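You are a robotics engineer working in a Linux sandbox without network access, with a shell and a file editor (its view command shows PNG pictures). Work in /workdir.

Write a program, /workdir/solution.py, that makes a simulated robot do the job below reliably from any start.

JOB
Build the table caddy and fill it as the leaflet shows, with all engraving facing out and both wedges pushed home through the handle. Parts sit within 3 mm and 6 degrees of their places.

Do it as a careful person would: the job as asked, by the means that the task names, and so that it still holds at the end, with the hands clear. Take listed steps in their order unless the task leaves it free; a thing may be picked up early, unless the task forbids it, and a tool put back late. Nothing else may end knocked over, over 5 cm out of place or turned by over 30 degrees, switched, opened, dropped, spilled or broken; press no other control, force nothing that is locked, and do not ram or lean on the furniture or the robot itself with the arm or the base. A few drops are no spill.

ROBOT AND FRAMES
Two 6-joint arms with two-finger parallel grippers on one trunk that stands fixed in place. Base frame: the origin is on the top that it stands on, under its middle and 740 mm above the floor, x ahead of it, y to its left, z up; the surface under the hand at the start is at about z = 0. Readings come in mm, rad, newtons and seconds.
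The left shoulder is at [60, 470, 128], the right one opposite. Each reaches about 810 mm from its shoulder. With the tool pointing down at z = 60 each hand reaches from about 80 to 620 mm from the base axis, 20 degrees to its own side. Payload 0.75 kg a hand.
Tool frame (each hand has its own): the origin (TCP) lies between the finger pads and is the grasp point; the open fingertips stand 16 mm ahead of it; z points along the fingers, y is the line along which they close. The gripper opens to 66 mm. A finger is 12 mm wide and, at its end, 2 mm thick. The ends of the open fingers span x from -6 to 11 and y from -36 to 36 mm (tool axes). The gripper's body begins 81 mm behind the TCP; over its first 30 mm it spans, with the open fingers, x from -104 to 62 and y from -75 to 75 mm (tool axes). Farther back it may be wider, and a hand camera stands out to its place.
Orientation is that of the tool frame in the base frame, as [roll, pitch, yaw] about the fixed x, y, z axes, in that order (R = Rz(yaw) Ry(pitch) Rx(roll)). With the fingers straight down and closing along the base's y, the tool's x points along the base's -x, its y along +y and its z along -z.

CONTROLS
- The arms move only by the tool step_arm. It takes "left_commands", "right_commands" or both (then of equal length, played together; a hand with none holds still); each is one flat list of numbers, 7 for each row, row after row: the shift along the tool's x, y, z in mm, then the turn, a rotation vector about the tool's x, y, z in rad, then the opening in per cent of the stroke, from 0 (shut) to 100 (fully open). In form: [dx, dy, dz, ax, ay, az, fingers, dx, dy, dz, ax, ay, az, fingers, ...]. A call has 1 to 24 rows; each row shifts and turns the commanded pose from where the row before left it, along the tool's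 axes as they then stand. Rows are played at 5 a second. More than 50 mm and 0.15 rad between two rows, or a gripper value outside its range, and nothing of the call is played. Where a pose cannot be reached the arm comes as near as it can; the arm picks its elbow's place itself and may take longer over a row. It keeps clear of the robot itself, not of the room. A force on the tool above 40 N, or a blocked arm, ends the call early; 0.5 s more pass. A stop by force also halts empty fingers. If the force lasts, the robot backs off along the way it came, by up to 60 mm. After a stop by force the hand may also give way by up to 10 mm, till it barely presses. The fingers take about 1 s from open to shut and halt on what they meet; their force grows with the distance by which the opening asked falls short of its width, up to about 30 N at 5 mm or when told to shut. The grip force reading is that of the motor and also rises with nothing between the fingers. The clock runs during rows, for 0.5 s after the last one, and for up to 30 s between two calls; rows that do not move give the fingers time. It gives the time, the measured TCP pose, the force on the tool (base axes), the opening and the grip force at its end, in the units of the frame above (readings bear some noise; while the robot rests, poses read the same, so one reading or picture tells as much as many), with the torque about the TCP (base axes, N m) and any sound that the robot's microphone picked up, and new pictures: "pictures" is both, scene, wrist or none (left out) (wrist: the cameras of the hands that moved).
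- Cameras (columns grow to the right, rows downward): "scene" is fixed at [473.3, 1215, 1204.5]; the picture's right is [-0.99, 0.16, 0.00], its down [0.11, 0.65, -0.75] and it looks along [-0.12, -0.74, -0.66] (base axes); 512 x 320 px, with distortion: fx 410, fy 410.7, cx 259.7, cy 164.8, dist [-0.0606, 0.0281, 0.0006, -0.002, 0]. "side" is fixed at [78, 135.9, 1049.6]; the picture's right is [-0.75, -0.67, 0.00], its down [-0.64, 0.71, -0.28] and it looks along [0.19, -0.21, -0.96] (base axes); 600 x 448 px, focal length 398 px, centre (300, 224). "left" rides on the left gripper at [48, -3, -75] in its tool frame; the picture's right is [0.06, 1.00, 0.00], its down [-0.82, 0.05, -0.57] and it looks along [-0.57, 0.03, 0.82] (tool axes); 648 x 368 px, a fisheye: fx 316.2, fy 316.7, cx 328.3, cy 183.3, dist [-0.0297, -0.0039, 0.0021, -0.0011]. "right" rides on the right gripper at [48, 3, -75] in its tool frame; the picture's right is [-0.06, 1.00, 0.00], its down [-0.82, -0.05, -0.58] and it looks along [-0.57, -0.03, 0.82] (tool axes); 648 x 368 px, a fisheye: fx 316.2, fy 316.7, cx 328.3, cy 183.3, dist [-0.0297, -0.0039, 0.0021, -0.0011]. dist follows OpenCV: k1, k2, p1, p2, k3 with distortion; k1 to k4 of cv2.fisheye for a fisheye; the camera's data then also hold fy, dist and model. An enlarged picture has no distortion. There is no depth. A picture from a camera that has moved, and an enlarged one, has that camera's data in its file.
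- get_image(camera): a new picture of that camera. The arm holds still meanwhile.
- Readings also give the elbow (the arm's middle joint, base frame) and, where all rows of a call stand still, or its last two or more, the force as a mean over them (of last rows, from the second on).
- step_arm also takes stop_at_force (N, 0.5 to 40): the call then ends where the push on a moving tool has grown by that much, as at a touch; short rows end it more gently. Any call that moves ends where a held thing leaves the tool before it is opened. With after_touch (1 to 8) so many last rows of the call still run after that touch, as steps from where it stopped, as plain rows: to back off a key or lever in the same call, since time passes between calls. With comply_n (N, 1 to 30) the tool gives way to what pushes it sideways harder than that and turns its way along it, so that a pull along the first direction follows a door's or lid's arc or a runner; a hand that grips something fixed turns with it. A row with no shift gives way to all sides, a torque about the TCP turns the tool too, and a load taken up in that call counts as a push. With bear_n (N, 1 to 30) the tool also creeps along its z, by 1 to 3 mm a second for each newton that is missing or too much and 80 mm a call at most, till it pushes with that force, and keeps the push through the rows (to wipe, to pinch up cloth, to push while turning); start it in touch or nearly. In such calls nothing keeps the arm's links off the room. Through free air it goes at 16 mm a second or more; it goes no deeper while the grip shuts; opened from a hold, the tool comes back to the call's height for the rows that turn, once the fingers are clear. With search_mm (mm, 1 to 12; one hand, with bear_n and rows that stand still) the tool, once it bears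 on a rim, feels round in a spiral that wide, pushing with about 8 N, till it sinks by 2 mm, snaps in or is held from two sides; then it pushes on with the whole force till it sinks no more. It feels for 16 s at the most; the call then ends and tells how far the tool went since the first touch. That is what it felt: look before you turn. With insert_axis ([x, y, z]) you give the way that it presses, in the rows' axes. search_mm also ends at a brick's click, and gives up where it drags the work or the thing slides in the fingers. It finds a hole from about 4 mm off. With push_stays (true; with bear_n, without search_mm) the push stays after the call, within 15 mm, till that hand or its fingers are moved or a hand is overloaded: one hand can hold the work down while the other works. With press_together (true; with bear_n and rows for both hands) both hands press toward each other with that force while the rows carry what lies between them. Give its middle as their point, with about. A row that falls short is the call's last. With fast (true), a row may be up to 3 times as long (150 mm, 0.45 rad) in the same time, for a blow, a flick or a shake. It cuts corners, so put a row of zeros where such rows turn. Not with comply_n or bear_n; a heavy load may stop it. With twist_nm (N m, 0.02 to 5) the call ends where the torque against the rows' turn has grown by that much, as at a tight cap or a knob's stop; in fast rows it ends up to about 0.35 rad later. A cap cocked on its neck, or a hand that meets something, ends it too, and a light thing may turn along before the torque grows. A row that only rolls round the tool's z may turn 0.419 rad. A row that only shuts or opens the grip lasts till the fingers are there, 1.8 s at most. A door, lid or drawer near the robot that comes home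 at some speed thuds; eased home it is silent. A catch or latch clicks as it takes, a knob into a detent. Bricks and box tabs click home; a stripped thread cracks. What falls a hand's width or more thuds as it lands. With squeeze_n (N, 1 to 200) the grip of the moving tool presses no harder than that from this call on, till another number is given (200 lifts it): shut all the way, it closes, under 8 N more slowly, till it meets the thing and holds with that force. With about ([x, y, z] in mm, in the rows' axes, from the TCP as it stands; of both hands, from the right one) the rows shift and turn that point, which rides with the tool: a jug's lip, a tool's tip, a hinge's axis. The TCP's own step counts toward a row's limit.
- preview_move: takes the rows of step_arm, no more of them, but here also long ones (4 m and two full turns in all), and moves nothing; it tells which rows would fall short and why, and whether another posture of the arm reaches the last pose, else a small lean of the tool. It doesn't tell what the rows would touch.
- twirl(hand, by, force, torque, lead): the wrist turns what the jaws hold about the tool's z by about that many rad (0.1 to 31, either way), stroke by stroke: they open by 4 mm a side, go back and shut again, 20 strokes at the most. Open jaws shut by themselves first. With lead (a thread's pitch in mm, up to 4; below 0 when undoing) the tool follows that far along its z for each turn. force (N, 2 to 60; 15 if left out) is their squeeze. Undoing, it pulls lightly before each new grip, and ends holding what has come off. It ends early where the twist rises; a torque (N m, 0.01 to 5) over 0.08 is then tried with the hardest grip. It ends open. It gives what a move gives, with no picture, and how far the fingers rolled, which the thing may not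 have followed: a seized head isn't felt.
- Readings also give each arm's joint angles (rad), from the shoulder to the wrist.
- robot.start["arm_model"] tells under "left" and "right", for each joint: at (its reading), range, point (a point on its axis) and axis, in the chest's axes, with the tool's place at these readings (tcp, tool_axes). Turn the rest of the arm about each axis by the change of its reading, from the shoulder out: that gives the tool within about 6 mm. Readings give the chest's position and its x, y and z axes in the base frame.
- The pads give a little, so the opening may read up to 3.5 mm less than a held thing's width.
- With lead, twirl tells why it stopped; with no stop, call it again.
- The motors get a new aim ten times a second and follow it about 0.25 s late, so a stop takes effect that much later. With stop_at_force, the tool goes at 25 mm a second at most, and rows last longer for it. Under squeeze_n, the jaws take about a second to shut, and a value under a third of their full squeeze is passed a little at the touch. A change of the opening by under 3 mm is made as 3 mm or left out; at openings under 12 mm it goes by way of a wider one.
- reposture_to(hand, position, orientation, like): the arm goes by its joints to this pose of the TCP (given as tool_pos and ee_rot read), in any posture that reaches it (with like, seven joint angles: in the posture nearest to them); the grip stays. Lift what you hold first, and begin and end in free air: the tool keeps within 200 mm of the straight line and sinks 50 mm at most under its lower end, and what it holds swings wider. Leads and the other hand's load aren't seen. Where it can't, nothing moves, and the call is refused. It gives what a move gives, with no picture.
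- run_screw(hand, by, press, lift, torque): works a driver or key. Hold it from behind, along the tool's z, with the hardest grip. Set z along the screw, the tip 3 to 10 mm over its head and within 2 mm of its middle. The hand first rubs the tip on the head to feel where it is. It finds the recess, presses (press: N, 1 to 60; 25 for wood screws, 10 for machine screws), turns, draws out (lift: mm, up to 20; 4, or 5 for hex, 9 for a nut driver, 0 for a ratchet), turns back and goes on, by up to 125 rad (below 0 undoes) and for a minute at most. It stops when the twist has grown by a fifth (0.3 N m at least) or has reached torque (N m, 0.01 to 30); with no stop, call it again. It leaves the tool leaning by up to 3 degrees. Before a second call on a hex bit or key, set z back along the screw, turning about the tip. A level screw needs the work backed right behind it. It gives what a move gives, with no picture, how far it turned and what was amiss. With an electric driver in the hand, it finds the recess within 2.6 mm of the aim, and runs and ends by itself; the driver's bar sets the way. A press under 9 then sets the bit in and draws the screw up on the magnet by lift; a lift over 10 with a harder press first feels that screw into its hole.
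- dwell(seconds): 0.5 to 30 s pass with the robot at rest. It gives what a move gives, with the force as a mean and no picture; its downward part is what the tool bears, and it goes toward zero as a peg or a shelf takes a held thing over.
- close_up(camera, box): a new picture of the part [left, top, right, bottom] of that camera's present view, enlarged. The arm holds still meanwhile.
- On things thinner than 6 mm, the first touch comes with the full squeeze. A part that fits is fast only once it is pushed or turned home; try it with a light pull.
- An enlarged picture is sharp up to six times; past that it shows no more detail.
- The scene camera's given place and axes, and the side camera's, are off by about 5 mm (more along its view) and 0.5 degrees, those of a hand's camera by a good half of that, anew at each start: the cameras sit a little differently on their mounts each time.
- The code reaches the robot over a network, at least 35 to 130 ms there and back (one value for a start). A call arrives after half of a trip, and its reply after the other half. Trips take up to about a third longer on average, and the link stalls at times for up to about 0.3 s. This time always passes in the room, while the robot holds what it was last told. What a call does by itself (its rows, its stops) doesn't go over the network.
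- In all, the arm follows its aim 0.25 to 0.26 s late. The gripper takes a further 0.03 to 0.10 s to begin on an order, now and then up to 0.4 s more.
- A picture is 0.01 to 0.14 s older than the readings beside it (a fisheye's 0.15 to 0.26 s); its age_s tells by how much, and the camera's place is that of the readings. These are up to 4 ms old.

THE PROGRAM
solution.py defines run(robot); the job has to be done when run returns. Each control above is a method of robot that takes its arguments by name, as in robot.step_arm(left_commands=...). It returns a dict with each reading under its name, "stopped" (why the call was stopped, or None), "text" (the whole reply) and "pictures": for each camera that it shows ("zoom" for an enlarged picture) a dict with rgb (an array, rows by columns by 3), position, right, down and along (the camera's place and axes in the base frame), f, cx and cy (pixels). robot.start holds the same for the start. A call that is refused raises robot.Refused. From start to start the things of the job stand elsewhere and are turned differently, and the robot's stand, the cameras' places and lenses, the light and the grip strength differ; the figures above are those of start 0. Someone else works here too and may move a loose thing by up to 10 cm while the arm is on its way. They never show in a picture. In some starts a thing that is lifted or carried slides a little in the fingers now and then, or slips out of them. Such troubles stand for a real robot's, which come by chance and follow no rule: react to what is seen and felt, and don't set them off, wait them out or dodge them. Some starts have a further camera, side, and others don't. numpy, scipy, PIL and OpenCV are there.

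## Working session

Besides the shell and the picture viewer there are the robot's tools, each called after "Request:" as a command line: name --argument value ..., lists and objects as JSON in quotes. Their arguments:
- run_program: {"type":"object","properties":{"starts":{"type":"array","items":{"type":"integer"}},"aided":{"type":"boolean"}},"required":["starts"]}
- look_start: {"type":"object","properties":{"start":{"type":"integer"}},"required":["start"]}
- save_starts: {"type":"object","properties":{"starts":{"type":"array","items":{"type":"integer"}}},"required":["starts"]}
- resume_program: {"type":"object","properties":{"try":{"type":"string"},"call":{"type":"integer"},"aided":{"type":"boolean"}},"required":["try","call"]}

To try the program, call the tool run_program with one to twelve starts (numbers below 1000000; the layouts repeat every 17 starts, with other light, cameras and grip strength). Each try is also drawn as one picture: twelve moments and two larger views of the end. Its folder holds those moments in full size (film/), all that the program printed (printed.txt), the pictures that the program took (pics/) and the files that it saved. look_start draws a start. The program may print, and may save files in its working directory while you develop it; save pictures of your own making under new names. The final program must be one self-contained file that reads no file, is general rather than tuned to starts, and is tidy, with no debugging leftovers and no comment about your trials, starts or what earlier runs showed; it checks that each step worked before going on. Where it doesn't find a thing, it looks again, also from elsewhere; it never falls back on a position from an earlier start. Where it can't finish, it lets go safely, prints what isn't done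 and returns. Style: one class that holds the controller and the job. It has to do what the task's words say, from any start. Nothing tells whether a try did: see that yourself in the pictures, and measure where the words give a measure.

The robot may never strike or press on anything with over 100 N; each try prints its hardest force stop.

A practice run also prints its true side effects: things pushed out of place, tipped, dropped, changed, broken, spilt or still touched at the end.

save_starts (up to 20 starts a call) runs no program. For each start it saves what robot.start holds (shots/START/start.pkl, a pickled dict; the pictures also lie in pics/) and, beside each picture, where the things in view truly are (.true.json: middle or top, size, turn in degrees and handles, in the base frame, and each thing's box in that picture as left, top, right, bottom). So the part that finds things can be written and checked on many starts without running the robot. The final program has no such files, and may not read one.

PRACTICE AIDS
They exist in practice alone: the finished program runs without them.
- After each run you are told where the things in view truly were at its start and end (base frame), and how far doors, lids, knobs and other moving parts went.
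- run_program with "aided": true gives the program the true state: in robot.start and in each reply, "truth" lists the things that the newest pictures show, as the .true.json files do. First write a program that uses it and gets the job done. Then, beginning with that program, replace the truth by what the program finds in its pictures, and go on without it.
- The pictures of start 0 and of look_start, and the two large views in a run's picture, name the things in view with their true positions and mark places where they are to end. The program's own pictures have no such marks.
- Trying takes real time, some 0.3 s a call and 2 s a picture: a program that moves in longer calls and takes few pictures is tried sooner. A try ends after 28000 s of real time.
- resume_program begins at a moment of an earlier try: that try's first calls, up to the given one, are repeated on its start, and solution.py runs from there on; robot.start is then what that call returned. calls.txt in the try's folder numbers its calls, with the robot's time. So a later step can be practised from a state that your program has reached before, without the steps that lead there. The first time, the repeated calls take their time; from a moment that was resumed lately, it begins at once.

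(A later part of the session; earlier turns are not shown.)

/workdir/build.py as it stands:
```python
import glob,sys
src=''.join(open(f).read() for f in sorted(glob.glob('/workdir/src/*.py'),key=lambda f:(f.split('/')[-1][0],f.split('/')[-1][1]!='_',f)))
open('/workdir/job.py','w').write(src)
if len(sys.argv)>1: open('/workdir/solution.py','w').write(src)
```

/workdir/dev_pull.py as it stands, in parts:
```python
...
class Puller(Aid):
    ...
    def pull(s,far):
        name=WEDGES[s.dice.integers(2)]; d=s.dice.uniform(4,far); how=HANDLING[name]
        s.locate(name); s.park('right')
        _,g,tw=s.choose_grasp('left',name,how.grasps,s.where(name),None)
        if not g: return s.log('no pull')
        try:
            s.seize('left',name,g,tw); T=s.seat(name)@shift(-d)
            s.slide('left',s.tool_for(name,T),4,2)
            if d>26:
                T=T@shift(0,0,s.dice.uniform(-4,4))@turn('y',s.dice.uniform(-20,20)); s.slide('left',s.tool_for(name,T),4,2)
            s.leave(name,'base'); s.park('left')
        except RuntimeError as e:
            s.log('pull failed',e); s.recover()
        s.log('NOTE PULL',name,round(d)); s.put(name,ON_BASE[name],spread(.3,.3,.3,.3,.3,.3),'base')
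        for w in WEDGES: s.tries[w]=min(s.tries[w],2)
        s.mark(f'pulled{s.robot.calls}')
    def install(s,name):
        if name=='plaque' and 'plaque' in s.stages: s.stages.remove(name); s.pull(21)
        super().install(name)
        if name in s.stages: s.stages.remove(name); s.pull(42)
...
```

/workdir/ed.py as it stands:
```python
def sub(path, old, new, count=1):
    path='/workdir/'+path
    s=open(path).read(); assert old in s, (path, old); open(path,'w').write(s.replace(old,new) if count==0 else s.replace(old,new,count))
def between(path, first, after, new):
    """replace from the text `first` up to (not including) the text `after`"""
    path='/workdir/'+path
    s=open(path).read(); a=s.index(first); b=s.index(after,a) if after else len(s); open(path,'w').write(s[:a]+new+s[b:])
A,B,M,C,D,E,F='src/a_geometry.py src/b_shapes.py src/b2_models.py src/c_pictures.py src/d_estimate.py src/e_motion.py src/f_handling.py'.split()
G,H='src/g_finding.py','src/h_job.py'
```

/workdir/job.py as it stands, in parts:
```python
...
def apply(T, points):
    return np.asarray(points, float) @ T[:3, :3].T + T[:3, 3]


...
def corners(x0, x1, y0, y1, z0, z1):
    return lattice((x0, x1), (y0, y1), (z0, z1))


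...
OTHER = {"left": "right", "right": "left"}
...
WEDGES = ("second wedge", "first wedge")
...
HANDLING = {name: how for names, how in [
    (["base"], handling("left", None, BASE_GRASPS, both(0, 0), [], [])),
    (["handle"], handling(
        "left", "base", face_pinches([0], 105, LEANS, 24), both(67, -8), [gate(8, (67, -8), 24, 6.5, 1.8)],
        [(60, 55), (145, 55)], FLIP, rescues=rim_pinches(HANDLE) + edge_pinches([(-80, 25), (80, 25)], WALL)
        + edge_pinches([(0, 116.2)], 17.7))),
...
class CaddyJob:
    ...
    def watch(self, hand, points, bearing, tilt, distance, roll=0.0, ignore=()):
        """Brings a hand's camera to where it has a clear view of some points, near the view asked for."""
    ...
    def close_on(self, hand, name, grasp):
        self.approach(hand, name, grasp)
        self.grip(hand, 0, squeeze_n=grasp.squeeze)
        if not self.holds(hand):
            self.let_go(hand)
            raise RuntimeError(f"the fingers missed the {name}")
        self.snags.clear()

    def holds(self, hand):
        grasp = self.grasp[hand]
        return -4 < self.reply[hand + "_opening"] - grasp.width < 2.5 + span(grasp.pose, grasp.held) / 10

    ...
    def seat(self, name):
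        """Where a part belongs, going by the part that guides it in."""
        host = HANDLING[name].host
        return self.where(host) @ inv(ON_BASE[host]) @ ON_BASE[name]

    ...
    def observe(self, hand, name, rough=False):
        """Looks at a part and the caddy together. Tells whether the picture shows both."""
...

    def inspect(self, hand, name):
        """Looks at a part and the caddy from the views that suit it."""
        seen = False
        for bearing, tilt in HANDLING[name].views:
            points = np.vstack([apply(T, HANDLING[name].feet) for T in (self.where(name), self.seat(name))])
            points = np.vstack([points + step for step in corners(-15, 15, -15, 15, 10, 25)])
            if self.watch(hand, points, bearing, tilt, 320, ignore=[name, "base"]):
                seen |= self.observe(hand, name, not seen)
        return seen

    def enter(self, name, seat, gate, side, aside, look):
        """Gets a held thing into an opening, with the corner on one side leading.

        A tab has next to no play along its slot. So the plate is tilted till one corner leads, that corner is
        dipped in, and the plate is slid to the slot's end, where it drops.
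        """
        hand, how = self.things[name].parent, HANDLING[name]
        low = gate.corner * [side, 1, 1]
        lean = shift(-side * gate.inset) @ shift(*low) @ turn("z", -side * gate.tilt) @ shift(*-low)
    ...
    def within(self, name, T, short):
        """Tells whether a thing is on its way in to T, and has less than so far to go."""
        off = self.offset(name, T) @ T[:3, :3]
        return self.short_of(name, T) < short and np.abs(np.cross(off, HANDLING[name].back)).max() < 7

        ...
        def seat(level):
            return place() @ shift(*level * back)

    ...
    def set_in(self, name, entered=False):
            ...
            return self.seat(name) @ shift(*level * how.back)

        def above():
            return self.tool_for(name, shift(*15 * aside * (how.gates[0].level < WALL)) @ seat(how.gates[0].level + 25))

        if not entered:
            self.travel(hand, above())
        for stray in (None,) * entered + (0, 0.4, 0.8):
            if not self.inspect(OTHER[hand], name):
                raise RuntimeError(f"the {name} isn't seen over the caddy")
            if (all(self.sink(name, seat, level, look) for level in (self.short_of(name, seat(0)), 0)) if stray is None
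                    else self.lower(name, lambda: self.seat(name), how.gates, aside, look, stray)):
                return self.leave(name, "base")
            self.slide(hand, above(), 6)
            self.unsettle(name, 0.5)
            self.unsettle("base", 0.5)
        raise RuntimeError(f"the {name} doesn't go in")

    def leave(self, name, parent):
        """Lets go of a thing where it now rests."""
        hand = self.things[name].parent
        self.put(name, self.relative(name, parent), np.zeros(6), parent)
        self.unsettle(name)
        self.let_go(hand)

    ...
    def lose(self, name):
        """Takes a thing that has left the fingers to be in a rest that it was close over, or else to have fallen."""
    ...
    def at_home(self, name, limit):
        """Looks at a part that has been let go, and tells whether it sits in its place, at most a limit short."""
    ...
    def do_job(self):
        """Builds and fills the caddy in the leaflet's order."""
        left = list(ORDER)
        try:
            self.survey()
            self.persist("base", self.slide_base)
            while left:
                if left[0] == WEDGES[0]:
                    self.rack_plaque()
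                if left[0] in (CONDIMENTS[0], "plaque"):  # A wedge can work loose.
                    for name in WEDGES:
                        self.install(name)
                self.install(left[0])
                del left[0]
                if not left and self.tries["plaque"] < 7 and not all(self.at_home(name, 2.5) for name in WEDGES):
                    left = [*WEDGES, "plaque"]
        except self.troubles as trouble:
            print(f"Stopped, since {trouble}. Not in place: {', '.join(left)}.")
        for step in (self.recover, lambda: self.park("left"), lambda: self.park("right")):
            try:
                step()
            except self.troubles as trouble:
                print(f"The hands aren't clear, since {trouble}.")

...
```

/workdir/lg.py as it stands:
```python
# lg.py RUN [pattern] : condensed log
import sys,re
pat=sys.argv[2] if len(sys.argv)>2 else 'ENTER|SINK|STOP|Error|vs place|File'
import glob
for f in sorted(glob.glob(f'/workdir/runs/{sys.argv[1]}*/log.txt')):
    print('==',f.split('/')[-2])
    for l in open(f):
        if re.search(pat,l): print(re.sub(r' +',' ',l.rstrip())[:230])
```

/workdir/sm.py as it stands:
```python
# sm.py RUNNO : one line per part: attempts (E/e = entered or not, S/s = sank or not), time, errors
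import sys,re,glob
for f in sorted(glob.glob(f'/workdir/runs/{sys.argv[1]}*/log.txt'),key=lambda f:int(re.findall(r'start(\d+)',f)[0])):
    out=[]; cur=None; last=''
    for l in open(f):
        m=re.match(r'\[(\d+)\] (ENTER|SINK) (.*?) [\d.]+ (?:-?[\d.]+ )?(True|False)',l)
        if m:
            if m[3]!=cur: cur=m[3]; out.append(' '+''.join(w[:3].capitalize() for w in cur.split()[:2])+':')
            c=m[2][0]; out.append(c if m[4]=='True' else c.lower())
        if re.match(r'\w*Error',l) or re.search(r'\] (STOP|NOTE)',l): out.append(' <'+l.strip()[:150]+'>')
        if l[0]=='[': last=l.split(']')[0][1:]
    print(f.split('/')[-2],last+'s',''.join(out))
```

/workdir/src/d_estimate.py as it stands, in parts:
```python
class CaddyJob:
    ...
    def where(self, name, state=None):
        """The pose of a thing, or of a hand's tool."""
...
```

```bash
cd /workdir && cp -r src v/src_ctx16a && python3 - <<'E'
from ed import *
between(F,'    def inspect(self, hand, name):','    def enter(self','''    def inspect(self, hand, name):
        """Looks at a part and the caddy from the views that suit it, or else from higher up."""
        seen = False
        for share in (1, 0.4):
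            for bearing, tilt in () if seen else HANDLING[name].views:
                points = np.vstack([apply(T, HANDLING[name].feet) for T in (self.where(name), self.seat(name))])
                points = np.vstack([points + step for step in corners(-15, 15, -15, 15, 10, 25)])
                if self.watch(hand, points, bearing, share * tilt, 320, ignore=[name, "base"]):
                    seen |= self.observe(hand, name, not seen)
        return seen

''')
sub(F,'''            if not self.inspect(OTHER[hand], name):
                raise RuntimeError(f"the {name} isn't seen over the caddy")''','''            if not self.inspect(OTHER[hand], name) and stray is not None:
                raise RuntimeError(f"the {name} isn't seen over the caddy")''')
sub(H,'''                if not self.holds(hand):
                    self.lose(name)
''','''                if not self.holds(hand):
                    self.lose(name)
                elif name in WEDGES and self.within(name, self.seat(name), 20):  # It would lift the handle.
                    self.leave(name, "base")
''')
sub(H,'self.at_home(name, 2.5)','self.at_home(name, 2)')
E
python3 build.py; sed -n 1538,1566p runs/070_start150/log.txt | cut -c1-220
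```

```text
[2429] NOTE not home first wedge
[2432] watch left [-71, 18, 285, 0] True got -70 18 294
[2432] fit 403 left rough {'base': (1.0, 88), 'handle': (0.94, 63), 'first wedge': (0.97, 46), 'second wedge': (0.64, 14), 'deck': (0.94, 199)} 0.31s
[2432] CHECK base 0 True [218.8  15.3   4.9] n [-0.  0.  1.]
[2432] GRASP left first wedge 11.9 w 5.6 at [-7. 24.  0.] skew [0. 0. 0.] q [-60.   5. 122. -58.  19.  73.] z [ 0.09 -0.7  -0.7 ] 0.0s
[2432] approach left first wedge [240.  39.  90.] z [ 0.09 -0.7  -0.7 ] y [0.99 0.11 0.01]
[2437] fit 404 left rough {'first wedge': (0.94, 36), 'handle': (0.87, 31)} 0.14s
[2442]    run left err [-0.54  5.66 -8.67] [1.33 0.76 0.34] q [ 0.31  0.32  0.81  0.87  0.21 -0.91] F [-2.8, 4.5, 1.6]
[2442]       miss 10.55
[2445]    run left err [-1.1   0.42 -0.55] [0.11 0.06 0.19] q [-0.21 -0.1   0.19  0.38 -0.24 -0.65] F [-2.8, 5.0, 2.5]
[2445]       miss 1.29
[2445] fit 405 left rough {'first wedge': (1.0, 30), 'handle': (0.85, 10)} 0.05s
[2445]       miss 2.26
[2448]    run left err [-0.23  0.32 -0.46] [0.1  0.04 0.19] q [-0.1  -0.03  0.08  0.36 -0.17 -0.54] F [-1.6, 5.2, 1.1]
[2448]       miss 0.62
[2448] fit 406 left rough {'first wedge': (1.0, 30), 'handle': (0.85, 10)} 0.06s
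[2448]       miss 1.56
[2451] SEIZED left first wedge opening 4.3
[2459] watch right [175, 45, 320] True got 156 30 288
[2459] fit 407 left rough {'first wedge': (1.0, 16), 'second wedge': (1.0, 14), 'deck': (1.0, 22)} 0.20s
[2459] fit 408 right rough {'base': (1.0, 116), 'handle': (0.93, 69), 'second wedge': (0.88, 23), 'deck': (1.0, 206)} 0.32s
[2464] realign right 0.2 False
[2464] watch right [150, 35, 320] True got 142 32 302
[2464] fit 409 left rough {'first wedge': (1.0, 16), 'second wedge': (1.0, 14), 'deck': (1.0, 21)} 0.22s
[2464] fit 410 right rough {'base': (0.86, 280), 'handle': (0.95, 68), 'second wedge': (0.98, 20), 'deck': (0.91, 249)} 0.27s
[2464] NOTE the first wedge isn't seen over the caddy | RuntimeError step set_in
[2464] MARK trouble1332 call 1332
[2465] realign left 0.9 False
[2479] fit 411 left rough {'first wedge': (1.0, 16)} 0.04s
```

```bash
cd /workdir && python3 - <<'E'
s=open('dev_pull.py').read()
s=s.replace("    def install(s,name):","""    forced=False
    def set_in(s,name,entered=False):
        if entered and name in WEDGES and not s.forced and 'mustard' not in s.stages:
            s.forced=True; raise RuntimeError('forced')
        super().set_in(name,entered)
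    def install(s,name):""")
s=s.replace("d=s.dice.uniform(4,far)","d=s.dice.uniform(12,far)")
open('dev_pull.py','w').write(s)
E
cp dev_pull.py solution.py
```

```text
(no output)
```

Request:
run_program --starts '[156,157,158,159,160,161]' --aided true

```text
start 156: the program ran to its end; ended at 2543 s after 1379 calls; force stops 0; side effects: none; picture: runs/071_start156/film.png
truly, at the start (base frame, mm): caddy base middle [194.0, -79.0, 5.0], turned -29.0 degrees; caddy end wall middle [190.0, 195.0, 40.0], turned -90.0 degrees; engraved caddy wall middle [300.0, 195.0, 37.0], turned -90.0 degrees; caddy end wall middle [245.0, 195.0, 40.0], turned -90.0 degrees; engraved caddy wall middle [355.0, 195.0, 37.0], turned -90.0 degrees; caddy handle middle [410.0, 195.0, 75.0], turned -90.0 degrees; ketchup bottle middle [201.0, -594.0, 73.0], turned -132.0 degrees; mustard bottle middle [383.0, -552.0, 73.0], turned 131.0 degrees; salt shaker middle [566.0, -514.0, 44.0], turned 27.0 degrees; pepper shaker middle [414.0, -239.0, 44.0], turned 66.0 degrees; toothpick dispenser middle [531.0, -310.0, 44.0], turned -9.0 degrees; caddy deck middle [265.0, -340.0, 23.0], turned -90.0 degrees; caddy wedge middle [395.0, -87.0, 24.0], turned -90.0 degrees; caddy wedge middle [395.0, -152.0, 24.0], turned -90.0 degrees; menu plaque middle [395.0, 0.0, 64.0], turned -90.0 degrees; size block middle [250.0, 830.0, 71.0], turned -82.0 degrees
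truly, at the end (base frame, mm): caddy base middle [214.0, 16.0, 5.0], turned -3.0 degrees; caddy end wall middle [310.0, 12.0, 34.0], turned -93.0 degrees; engraved caddy wall middle [212.0, -40.0, 31.0], turned -3.0 degrees; caddy end wall middle [118.0, 21.0, 34.0], turned -93.0 degrees; engraved caddy wall middle [217.0, 72.0, 31.0], turned 177.0 degrees; caddy handle middle [214.0, 16.0, 69.0], turned -3.0 degrees; ketchup bottle middle [280.0, -15.0, 84.0], turned -66.0 degrees; mustard bottle middle [148.0, -8.0, 84.0], turned -163.0 degrees; salt shaker middle [282.0, 41.0, 55.0], turned 65.0 degrees; pepper shaker middle [150.0, 47.0, 55.0], turned 165.0 degrees; toothpick dispenser middle [214.0, -20.0, 54.0], turned -56.0 degrees; caddy deck middle [214.0, 17.0, 63.0], turned 177.0 degrees; caddy wedge middle [190.0, 19.0, 82.0], turned -92.0 degrees; caddy wedge middle [238.0, 17.0, 82.0], turned -91.0 degrees; menu plaque middle [216.0, 64.0, 67.0], turned 177.0 degrees

start 157: the program ran to its end; ended at 2462 s after 1343 calls; force stops 0; side effects: none; picture: runs/071_start157/film.png
truly, at the start (base frame, mm): caddy base middle [196.0, 42.0, 5.0], turned -44.0 degrees; caddy end wall middle [240.0, 245.0, 40.0], turned -90.0 degrees; engraved caddy wall middle [350.0, 245.0, 37.0], turned -90.0 degrees; caddy end wall middle [295.0, 245.0, 40.0], turned -90.0 degrees; engraved caddy wall middle [405.0, 245.0, 37.0], turned -90.0 degrees; caddy handle middle [460.0, 245.0, 75.0], turned -90.0 degrees; ketchup bottle middle [431.0, -168.0, 73.0], turned 90.0 degrees; mustard bottle middle [440.0, -569.0, 73.0], turned -69.0 degrees; salt shaker middle [469.0, -442.0, 44.0], turned 102.0 degrees; pepper shaker middle [592.0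, -287.0, 44.0], turned 18.0 degrees; toothpick dispenser middle [239.0, -550.0, 44.0], turned -49.0 degrees; caddy deck middle [315.0, -290.0, 23.0], turned -90.0 degrees; caddy wedge middle [445.0, -37.0, 24.0], turned -90.0 degrees; caddy wedge middle [445.0, -102.0, 24.0], turned -90.0 degrees; menu plaque middle [445.0, 50.0, 64.0], turned -90.0 degrees; caddy leaflet middle [601.0, 1.0, 133.0], turned -94.0 degrees
truly, at the end (base frame, mm): caddy base middle [209.0, 16.0, 5.0], turned 1.0 degrees; caddy end wall middle [305.0, 17.0, 34.0], turned -89.0 degrees; engraved caddy wall middle [210.0, -40.0, 31.0], turned 1.0 degrees; caddy end wall middle [113.0, 14.0, 34.0], turned -89.0 degrees; engraved caddy wall middle [208.0, 72.0, 31.0], turned -179.0 degrees; caddy handle middle [208.0, 16.0, 69.0], turned 1.0 degrees; ketchup bottle middle [276.0, -12.0, 84.0], turned 175.0 degrees; mustard bottle middle [143.0, -15.0, 84.0], turned 98.0 degrees; salt shaker middle [274.0, 46.0, 55.0], turned 140.0 degrees; pepper shaker middle [142.0, 41.0, 55.0], turned -137.0 degrees; toothpick dispenser middle [210.0, -21.0, 54.0], turned 80.0 degrees; caddy deck middle [208.0, 15.0, 63.0], turned -179.0 degrees; caddy wedge middle [185.0, 16.0, 82.0], turned -89.0 degrees; caddy wedge middle [232.0, 17.0, 82.0], turned -89.0 degrees; menu plaque middle [208.0, 62.0, 67.0], turned -179.0 degrees

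start 158: the program ran to its end; ended at 3262 s after 1866 calls; force stops 0; side effects: none; picture: runs/071_start158/film.png
truly, at the start (base frame, mm): caddy base middle [150.0, -31.0, 5.0], turned 93.0 degrees; caddy end wall middle [240.0, 245.0, 40.0], turned -90.0 degrees; engraved caddy wall middle [350.0, 245.0, 37.0], turned -90.0 degrees; caddy end wall middle [295.0, 245.0, 40.0], turned -90.0 degrees; engraved caddy wall middle [405.0, 245.0, 37.0], turned -90.0 degrees; caddy handle middle [460.0, 245.0, 75.0], turned -90.0 degrees; ketchup bottle middle [585.0, -405.0, 73.0], turned 20.0 degrees; mustard bottle middle [277.0, 60.0, 73.0], turned 72.0 degrees; salt shaker middle [546.0, -254.0, 44.0], turned 37.0 degrees; pepper shaker middle [423.0, -435.0, 44.0], turned -69.0 degrees; toothpick dispenser middle [276.0, -485.0, 44.0], turned 117.0 degrees; caddy deck middle [315.0, -290.0, 23.0], turned -90.0 degrees; caddy wedge middle [445.0, -37.0, 24.0], turned -90.0 degrees; caddy wedge middle [445.0, -102.0, 24.0], turned -90.0 degrees; menu plaque middle [445.0, 50.0, 64.0], turned -90.0 degrees; caddy leaflet middle [608.0, 6.0, 133.0], turned -92.0 degrees
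truly, at the end (base frame, mm): caddy base middle [214.0, -4.0, 5.0], turned -178.0 degrees; caddy end wall middle [310.0, -1.0, 34.0], turned -88.0 degrees; engraved caddy wall middle [216.0, -60.0, 31.0], turned 2.0 degrees; caddy end wall middle [118.0, -8.0, 34.0], turned -88.0 degrees; engraved caddy wall middle [212.0, 52.0, 31.0], turned -178.0 degrees; caddy handle middle [214.0, -4.0, 69.0], turned 2.0 degrees; ketchup bottle middle [281.0, -31.0, 84.0], turned 137.0 degrees; mustard bottle middle [149.0, -36.0, 84.0], turned 68.0 degrees; salt shaker middle [280.0, 25.0, 55.0], turned -18.0 degrees; pepper shaker middle [147.0, 21.0, 55.0], turned 27.0 degrees; toothpick dispenser middle [215.0, -41.0, 54.0], turned -166.0 degrees; caddy deck middle [214.0, -5.0, 63.0], turned -178.0 degrees; caddy wedge middle [190.0, -4.0, 82.0], turned -89.0 degrees; caddy wedge middle [238.0, -3.0, 82.0], turned -88.0 degrees; menu plaque middle [213.0, 42.0, 67.0], turned -178.0 degrees

start 159: the program ran to its end; ended at 3290 s after 1852 calls; force stops 0; side effects: none; picture: runs/071_start159/film.png
truly, at the start (base frame, mm): caddy base middle [195.0, -42.0, 5.0], turned -95.0 degrees; caddy end wall middle [240.0, 245.0, 40.0], turned -90.0 degrees; engraved caddy wall middle [350.0, 245.0, 37.0], turned -90.0 degrees; caddy end wall middle [295.0, 245.0, 40.0], turned -90.0 degrees; engraved caddy wall middle [405.0, 245.0, 37.0], turned -90.0 degrees; caddy handle middle [460.0, 245.0, 75.0], turned -90.0 degrees; ketchup bottle middle [337.0, 15.0, 73.0], turned 16.0 degrees; mustard bottle middle [365.0, 97.0, 73.0], turned 63.0 degrees; salt shaker middle [209.0, -469.0, 44.0], turned 28.0 degrees; pepper shaker middle [490.0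, -248.0, 44.0], turned 155.0 degrees; toothpick dispenser middle [349.0, -578.0, 44.0], turned -80.0 degrees; caddy deck middle [315.0, -290.0, 23.0], turned -90.0 degrees; caddy wedge middle [445.0, -37.0, 24.0], turned -90.0 degrees; caddy wedge middle [445.0, -102.0, 24.0], turned -90.0 degrees; menu plaque middle [445.0, 50.0, 64.0], turned -90.0 degrees; caddy leaflet middle [607.0, 18.0, 133.0], turned -92.0 degrees
truly, at the end (base frame, mm): caddy base middle [228.0, 2.0, 5.0], turned -178.0 degrees; caddy end wall middle [324.0, 6.0, 34.0], turned -87.0 degrees; engraved caddy wall middle [230.0, -54.0, 31.0], turned 2.0 degrees; caddy end wall middle [132.0, -3.0, 34.0], turned -87.0 degrees; engraved caddy wall middle [225.0, 58.0, 31.0], turned -177.0 degrees; caddy handle middle [227.0, 2.0, 69.0], turned 3.0 degrees; ketchup bottle middle [295.0, -25.0, 84.0], turned -143.0 degrees; mustard bottle middle [163.0, -30.0, 84.0], turned 53.0 degrees; salt shaker middle [293.0, 32.0, 55.0], turned 66.0 degrees; pepper shaker middle [160.0, 27.0, 55.0], turned -68.0 degrees; toothpick dispenser middle [231.0, -36.0, 54.0], turned 127.0 degrees; caddy deck middle [227.0, 1.0, 63.0], turned -178.0 degrees; caddy wedge middle [204.0, 1.0, 82.0], turned -88.0 degrees; caddy wedge middle [251.0, 4.0, 82.0], turned -90.0 degrees; menu plaque middle [225.0, 48.0, 67.0], turned -177.0 degrees

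start 160: the program ran to its end; ended at 2874 s after 1535 calls; force stops 0; side effects: none; picture: runs/071_start160/film.png
truly, at the start (base frame, mm): caddy base middle [195.0, 27.0, 5.0], turned -22.0 degrees; caddy end wall middle [240.0, 295.0, 40.0], turned -90.0 degrees; engraved caddy wall middle [350.0, 295.0, 37.0], turned -90.0 degrees; caddy end wall middle [295.0, 295.0, 40.0], turned -90.0 degrees; engraved caddy wall middle [405.0, 295.0, 37.0], turned -90.0 degrees; caddy handle middle [460.0, 295.0, 75.0], turned -90.0 degrees; ketchup bottle middle [631.0, -218.0, 73.0], turned 4.0 degrees; mustard bottle middle [393.0, -60.0, 73.0], turned 88.0 degrees; salt shaker middle [488.0, -155.0, 44.0], turned -13.0 degrees; pepper shaker middle [195.0, -204.0, 44.0], turned -85.0 degrees; toothpick dispenser middle [413.0, -338.0, 44.0], turned -73.0 degrees; caddy deck middle [315.0, -240.0, 23.0], turned -90.0 degrees; caddy wedge middle [445.0, 13.0, 24.0], turned -90.0 degrees; caddy wedge middle [445.0, -52.0, 24.0], turned -90.0 degrees; menu plaque middle [445.0, 100.0, 64.0], turned -90.0 degrees; caddy leaflet middle [604.0, 106.0, 133.0], turned -92.0 degrees
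truly, at the end (base frame, mm): caddy base middle [220.0, 20.0, 5.0], turned 0.0 degrees; caddy end wall middle [316.0, 19.0, 34.0], turned -90.0 degrees; engraved caddy wall middle [220.0, -36.0, 31.0], turned 0.0 degrees; caddy end wall middle [124.0, 20.0, 34.0], turned -90.0 degrees; engraved caddy wall middle [221.0, 76.0, 31.0], turned 180.0 degrees; caddy handle middle [220.0, 20.0, 69.0], turned 0.0 degrees; ketchup bottle middle [287.0, -9.0, 84.0], turned 79.0 degrees; mustard bottle middle [155.0, -8.0, 84.0], turned 96.0 degrees; salt shaker middle [287.0, 47.0, 55.0], turned 18.0 degrees; pepper shaker middle [154.0, 48.0, 55.0], turned -16.0 degrees; toothpick dispenser middle [220.0, -16.0, 54.0], turned 12.0 degrees; caddy deck middle [220.0, 19.0, 63.0], turned 180.0 degrees; caddy wedge middle [196.0, 22.0, 82.0], turned -90.0 degrees; caddy wedge middle [244.0, 20.0, 82.0], turned -90.0 degrees; menu plaque middle [220.0, 66.0, 67.0], turned 180.0 degrees; caddy leaflet middle [604.0, 106.0, 133.0], turned -92.0 degrees

start 161: the program ran to its end; ended at 2863 s after 1542 calls; force stops 0; side effects: none; picture: runs/071_start161/film.png
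truly, at the start (base frame, mm): caddy base middle [214.0, -71.0, 5.0], turned -32.0 degrees; caddy end wall middle [240.0, 245.0, 40.0], turned -90.0 degrees; engraved caddy wall middle [350.0, 245.0, 37.0], turned -90.0 degrees; caddy end wall middle [295.0, 245.0, 40.0], turned -90.0 degrees; engraved caddy wall middle [405.0, 245.0, 37.0], turned -90.0 degrees; caddy handle middle [460.0, 245.0, 75.0], turned -90.0 degrees; ketchup bottle middle [427.0, -198.0, 73.0], turned -115.0 degrees; mustard bottle middle [561.0, -242.0, 73.0], turned 0.0 degrees; salt shaker middle [497.0, -388.0, 44.0], turned -108.0 degrees; pepper shaker middle [338.0, -531.0, 44.0], turned -107.0 degrees; toothpick dispenser middle [388.0, -316.0, 44.0], turned -14.0 degrees; caddy deck middle [236.0, -239.0, 19.0], turned -105.0 degrees; caddy wedge middle [445.0, -37.0, 24.0], turned -90.0 degrees; caddy wedge middle [445.0, -102.0, 24.0], turned -90.0 degrees; menu plaque middle [445.0, 50.0, 64.0], turned -90.0 degrees; caddy leaflet middle [599.0, 59.0, 133.0], turned -88.0 degrees
truly, at the end (base frame, mm): caddy base middle [230.0, 19.0, 5.0], turned 0.0 degrees; caddy end wall middle [326.0, 20.0, 34.0], turned -90.0 degrees; engraved caddy wall middle [231.0, -37.0, 31.0], turned 0.0 degrees; caddy end wall middle [134.0, 18.0, 34.0], turned -90.0 degrees; engraved caddy wall middle [230.0, 75.0, 31.0], turned -180.0 degrees; caddy handle middle [230.0, 19.0, 69.0], turned 1.0 degrees; ketchup bottle middle [296.0, -10.0, 84.0], turned -36.0 degrees; mustard bottle middle [165.0, -10.0, 84.0], turned 51.0 degrees; salt shaker middle [297.0, 48.0, 55.0], turned -73.0 degrees; pepper shaker middle [165.0, 46.0, 55.0], turned 46.0 degrees; toothpick dispenser middle [230.0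, -17.0, 54.0], turned 55.0 degrees; caddy deck middle [230.0, 19.0, 63.0], turned -179.0 degrees; caddy wedge middle [206.0, 19.0, 82.0], turned -90.0 degrees; caddy wedge middle [254.0, 20.0, 82.0], turned -89.0 degrees; menu plaque middle [230.0, 66.0, 67.0], turned -179.0 degrees
```

```bash
cd /workdir; python3 sm.py 071; python3 lg.py 071 'NOTE|Error' | cut -c1-150
```

```text
071_start156 2543s  Han:eES FirEnd:ES SecEnd:ES NeaLon:ESSES FarLon:ESSeES Dec:ESS Pla:ESsESseeESS SecWed:ESS FirWed:ESS Sal:ESS Pep:ESS Too:ESsESS Ket:ESS Mus:ESS <[2005] NOTE PULL second wedge 13> <[2012] NOTE not home second wedge> <[2032] NOTE forced | RuntimeError step set_in> <[2045] NOTE not home second wedge> SecWed:SS <[2139] NOTE PULL first wedge 17> Pla:ESS <[2255] NOTE not home first wedge>ESS <[2339] NOTE not home first wedge> FirWed:SS Pla:ESS
071_start157 2462s  Han:ES FirEnd:ES SecEnd:ES NeaLon:ESSeeeeES FarLon:ESSeES Dec:ESS Pla:eeeeESS SecWed:ESS FirWed:ESS Sal:ESS Pep:eESS Too:ESS Ket:ESS Mus:ESS <[1942] NOTE PULL first wedge 22> <[1954] NOTE not home first wedge> <[1974] NOTE forced | RuntimeError step set_in> <[1987] NOTE not home first wedge> FirWed:SS <[2080] NOTE PULL second wedge 16> Pla:ESS <[2198] NOTE not home second wedge>ESS <[2275] NOTE not home second wedge> SecWed:SS Pla:ESS
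071_start158 3262s  <[174] NOTE aside mustard> Mus:ESS Han:eES FirEnd:ES SecEnd:ES NeaLon:ESSeeeeES FarLon:ESSES Dec:ESS Pla:ESS SecWed:eeESS FirWed:eeESS Sal:ESS Pep:eeeeeeeeeeee <[1865] NOTE the pepper doesn't go in | RuntimeError step set_in set_in>ESSeeeeeeeeESS Too:ESS Ket:ESS Mus:ESS <[2650] NOTE PULL second wedge 41> SecWed:ESS <[2816] NOTE PULL second wedge 17> Pla:ESS <[2914] NOTE not home second wedge>ESS <[2994] NOTE not home second wedge> <[3012] NOTE forced | RuntimeError step set_in> <[3023] NOTE not home second wedge> SecWed:SS <[3080] NOTE not home first wedge> FirWed:S Pla:ESS
071_start159 3290s  <[184] NOTE aside ketchup> Ket:ESS <[250] NOTE aside mustard> Mus:ESS Han:ES FirEnd:ES SecEnd:ES NeaLon:ESSeeeeeESSeeeeeESSeeeee <[1232] NOTE the near long wall doesn't go in | RuntimeError step set_in set_in>eESSESSeES FarLon:ESSES Dec:ESS Pla:ESS SecWed:eeeESS FirWed:eeESS Sal:ESS Pep:ESS Too:ESS Ket:ESS Mus:ESS <[2723] NOTE PULL first wedge 24> <[2786] NOTE not home first wedge> <[2806] NOTE forced | RuntimeError step set_in> <[2818] NOTE not home first wedge> FirWed:SS <[2908] NOTE PULL second wedge 16> Pla:ESS <[3020] NOTE not home second wedge>ESS <[3098] NOTE not home second wedge> SecWed:SS Pla:ESS
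071_start160 2874s  <[179] NOTE aside mustard> Mus:ESS Han:EseeES FirEnd:ES SecEnd:ES NeaLon:eESSES FarLon:ESSES Dec:ESS Pla:eESS SecWed:ESS FirWed:ESS <[1467] NOTE not home first wedge> <[1471] NOTE not home first wedge>SS Sal:ESS Pep:eESS Too:ESS Ket:ESS Mus:ESS <[2214] NOTE PULL second wedge 26> <[2270] NOTE not home second wedge> <[2289] NOTE forced | RuntimeError step set_in> <[2302] NOTE not home second wedge> SecWed:SS <[2399] NOTE PULL first wedge 18> <[2433] STOP stopped in row 7 (left hand): the held thing left the tool; the commanded pose is now the measured one ["left joints allow a turn about th> <[2433] NOTE the left arm was stopped: stopped in row 7 (left hand): the held thing left the tool; the commanded pose is now the measured one | Runtime> Pla:ESS <[2587] NOTE not home first wedge>ESS <[2694] NOTE not home first wedge> FirWed:SS Pla:ESS
071_start161 2863s  Han:EseES FirEnd:ES SecEnd:ES NeaLon:ESSe <[680] STOP stopped in row 10 (left hand): the held thing left the tool; the commanded pose is now the measured one ["left joints allow a turn about th> <[680] NOTE the left arm was stopped: stopped in row 10 (left hand): the held thing left the tool; the commanded pose is now the measured one | Runtime> <[712] NOTE not home near long wall>ESSES FarLon:ESSES Dec:ESS Pla:ESsESS SecWed:ESS FirWed:ESS <[1413] NOTE not home second wedge> SecWed:SS Sal:ESS Pep:ESS Too:ESS Ket:ESS Mus:ESS <[2125] NOTE PULL first wedge 41> FirWed:ESS <[2341] NOTE PULL second wedge 14> Pla:ESS <[2481] NOTE not home second wedge>ESsESsESsESsESS <[2644] NOTE not home second wedge> <[2663] NOTE forced | RuntimeError step set_in> <[2675] NOTE not home second wedge> SecWed:SS Pla:ESS
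== 071_start156
[2005] NOTE PULL second wedge 13
[2012] NOTE not home second wedge
[2032] NOTE forced | RuntimeError step set_in
[2045] NOTE not home second wedge
[2139] NOTE PULL first wedge 17
[2255] NOTE not home first wedge
[2339] NOTE not home first wedge
== 071_start157
[1942] NOTE PULL first wedge 22
[1954] NOTE not home first wedge
[1974] NOTE forced | RuntimeError step set_in
[1987] NOTE not home first wedge
[2080] NOTE PULL second wedge 16
[2198] NOTE not home second wedge
[2275] NOTE not home second wedge
== 071_start158
[174] NOTE aside mustard
[1865] NOTE the pepper doesn't go in | RuntimeError step set_in set_in
[2650] NOTE PULL second wedge 41
[2816] NOTE PULL second wedge 17
[2914] NOTE not home second wedge
[2994] NOTE not home second wedge
[3012] NOTE forced | RuntimeError step set_in
[3023] NOTE not home second wedge
[3080] NOTE not home first wedge
== 071_start159
[184] NOTE aside ketchup
[250] NOTE aside mustard
[1232] NOTE the near long wall doesn't go in | RuntimeError step set_in set_in
[2723] NOTE PULL first wedge 24
[2786] NOTE not home first wedge
[2806] NOTE forced | RuntimeError step set_in
[2818] NOTE not home first wedge
[2908] NOTE PULL second wedge 16
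[3020] NOTE not home second wedge
[3098] NOTE not home second wedge
== 071_start160
[179] NOTE aside mustard
[1467] NOTE not home first wedge
[1471] NOTE not home first wedge
[2214] NOTE PULL second wedge 26
[2270] NOTE not home second wedge
[2289] NOTE forced | RuntimeError step set_in
[2302] NOTE not home second wedge
[2399] NOTE PULL first wedge 18
[2433] NOTE the left arm was stopped: stopped in row 7 (left hand): the held thing left the tool; the commanded pose is now the measured one | Runtime
[2587] NOTE not home first wedge
[2694] NOTE not home first wedge
== 071_start161
[680] NOTE the left arm was stopped: stopped in row 10 (left hand): the held thing left the tool; the commanded pose is now the measured one | Runtime
[712] NOTE not home near long wall
[1413] NOTE not home second wedge
[2125] NOTE PULL first wedge 41
[2341] NOTE PULL second wedge 14
[2481] NOTE not home second wedge
[2644] NOTE not home second wedge
[2663] NOTE forced | RuntimeError step set_in
[2675] NOTE not home second wedge
```

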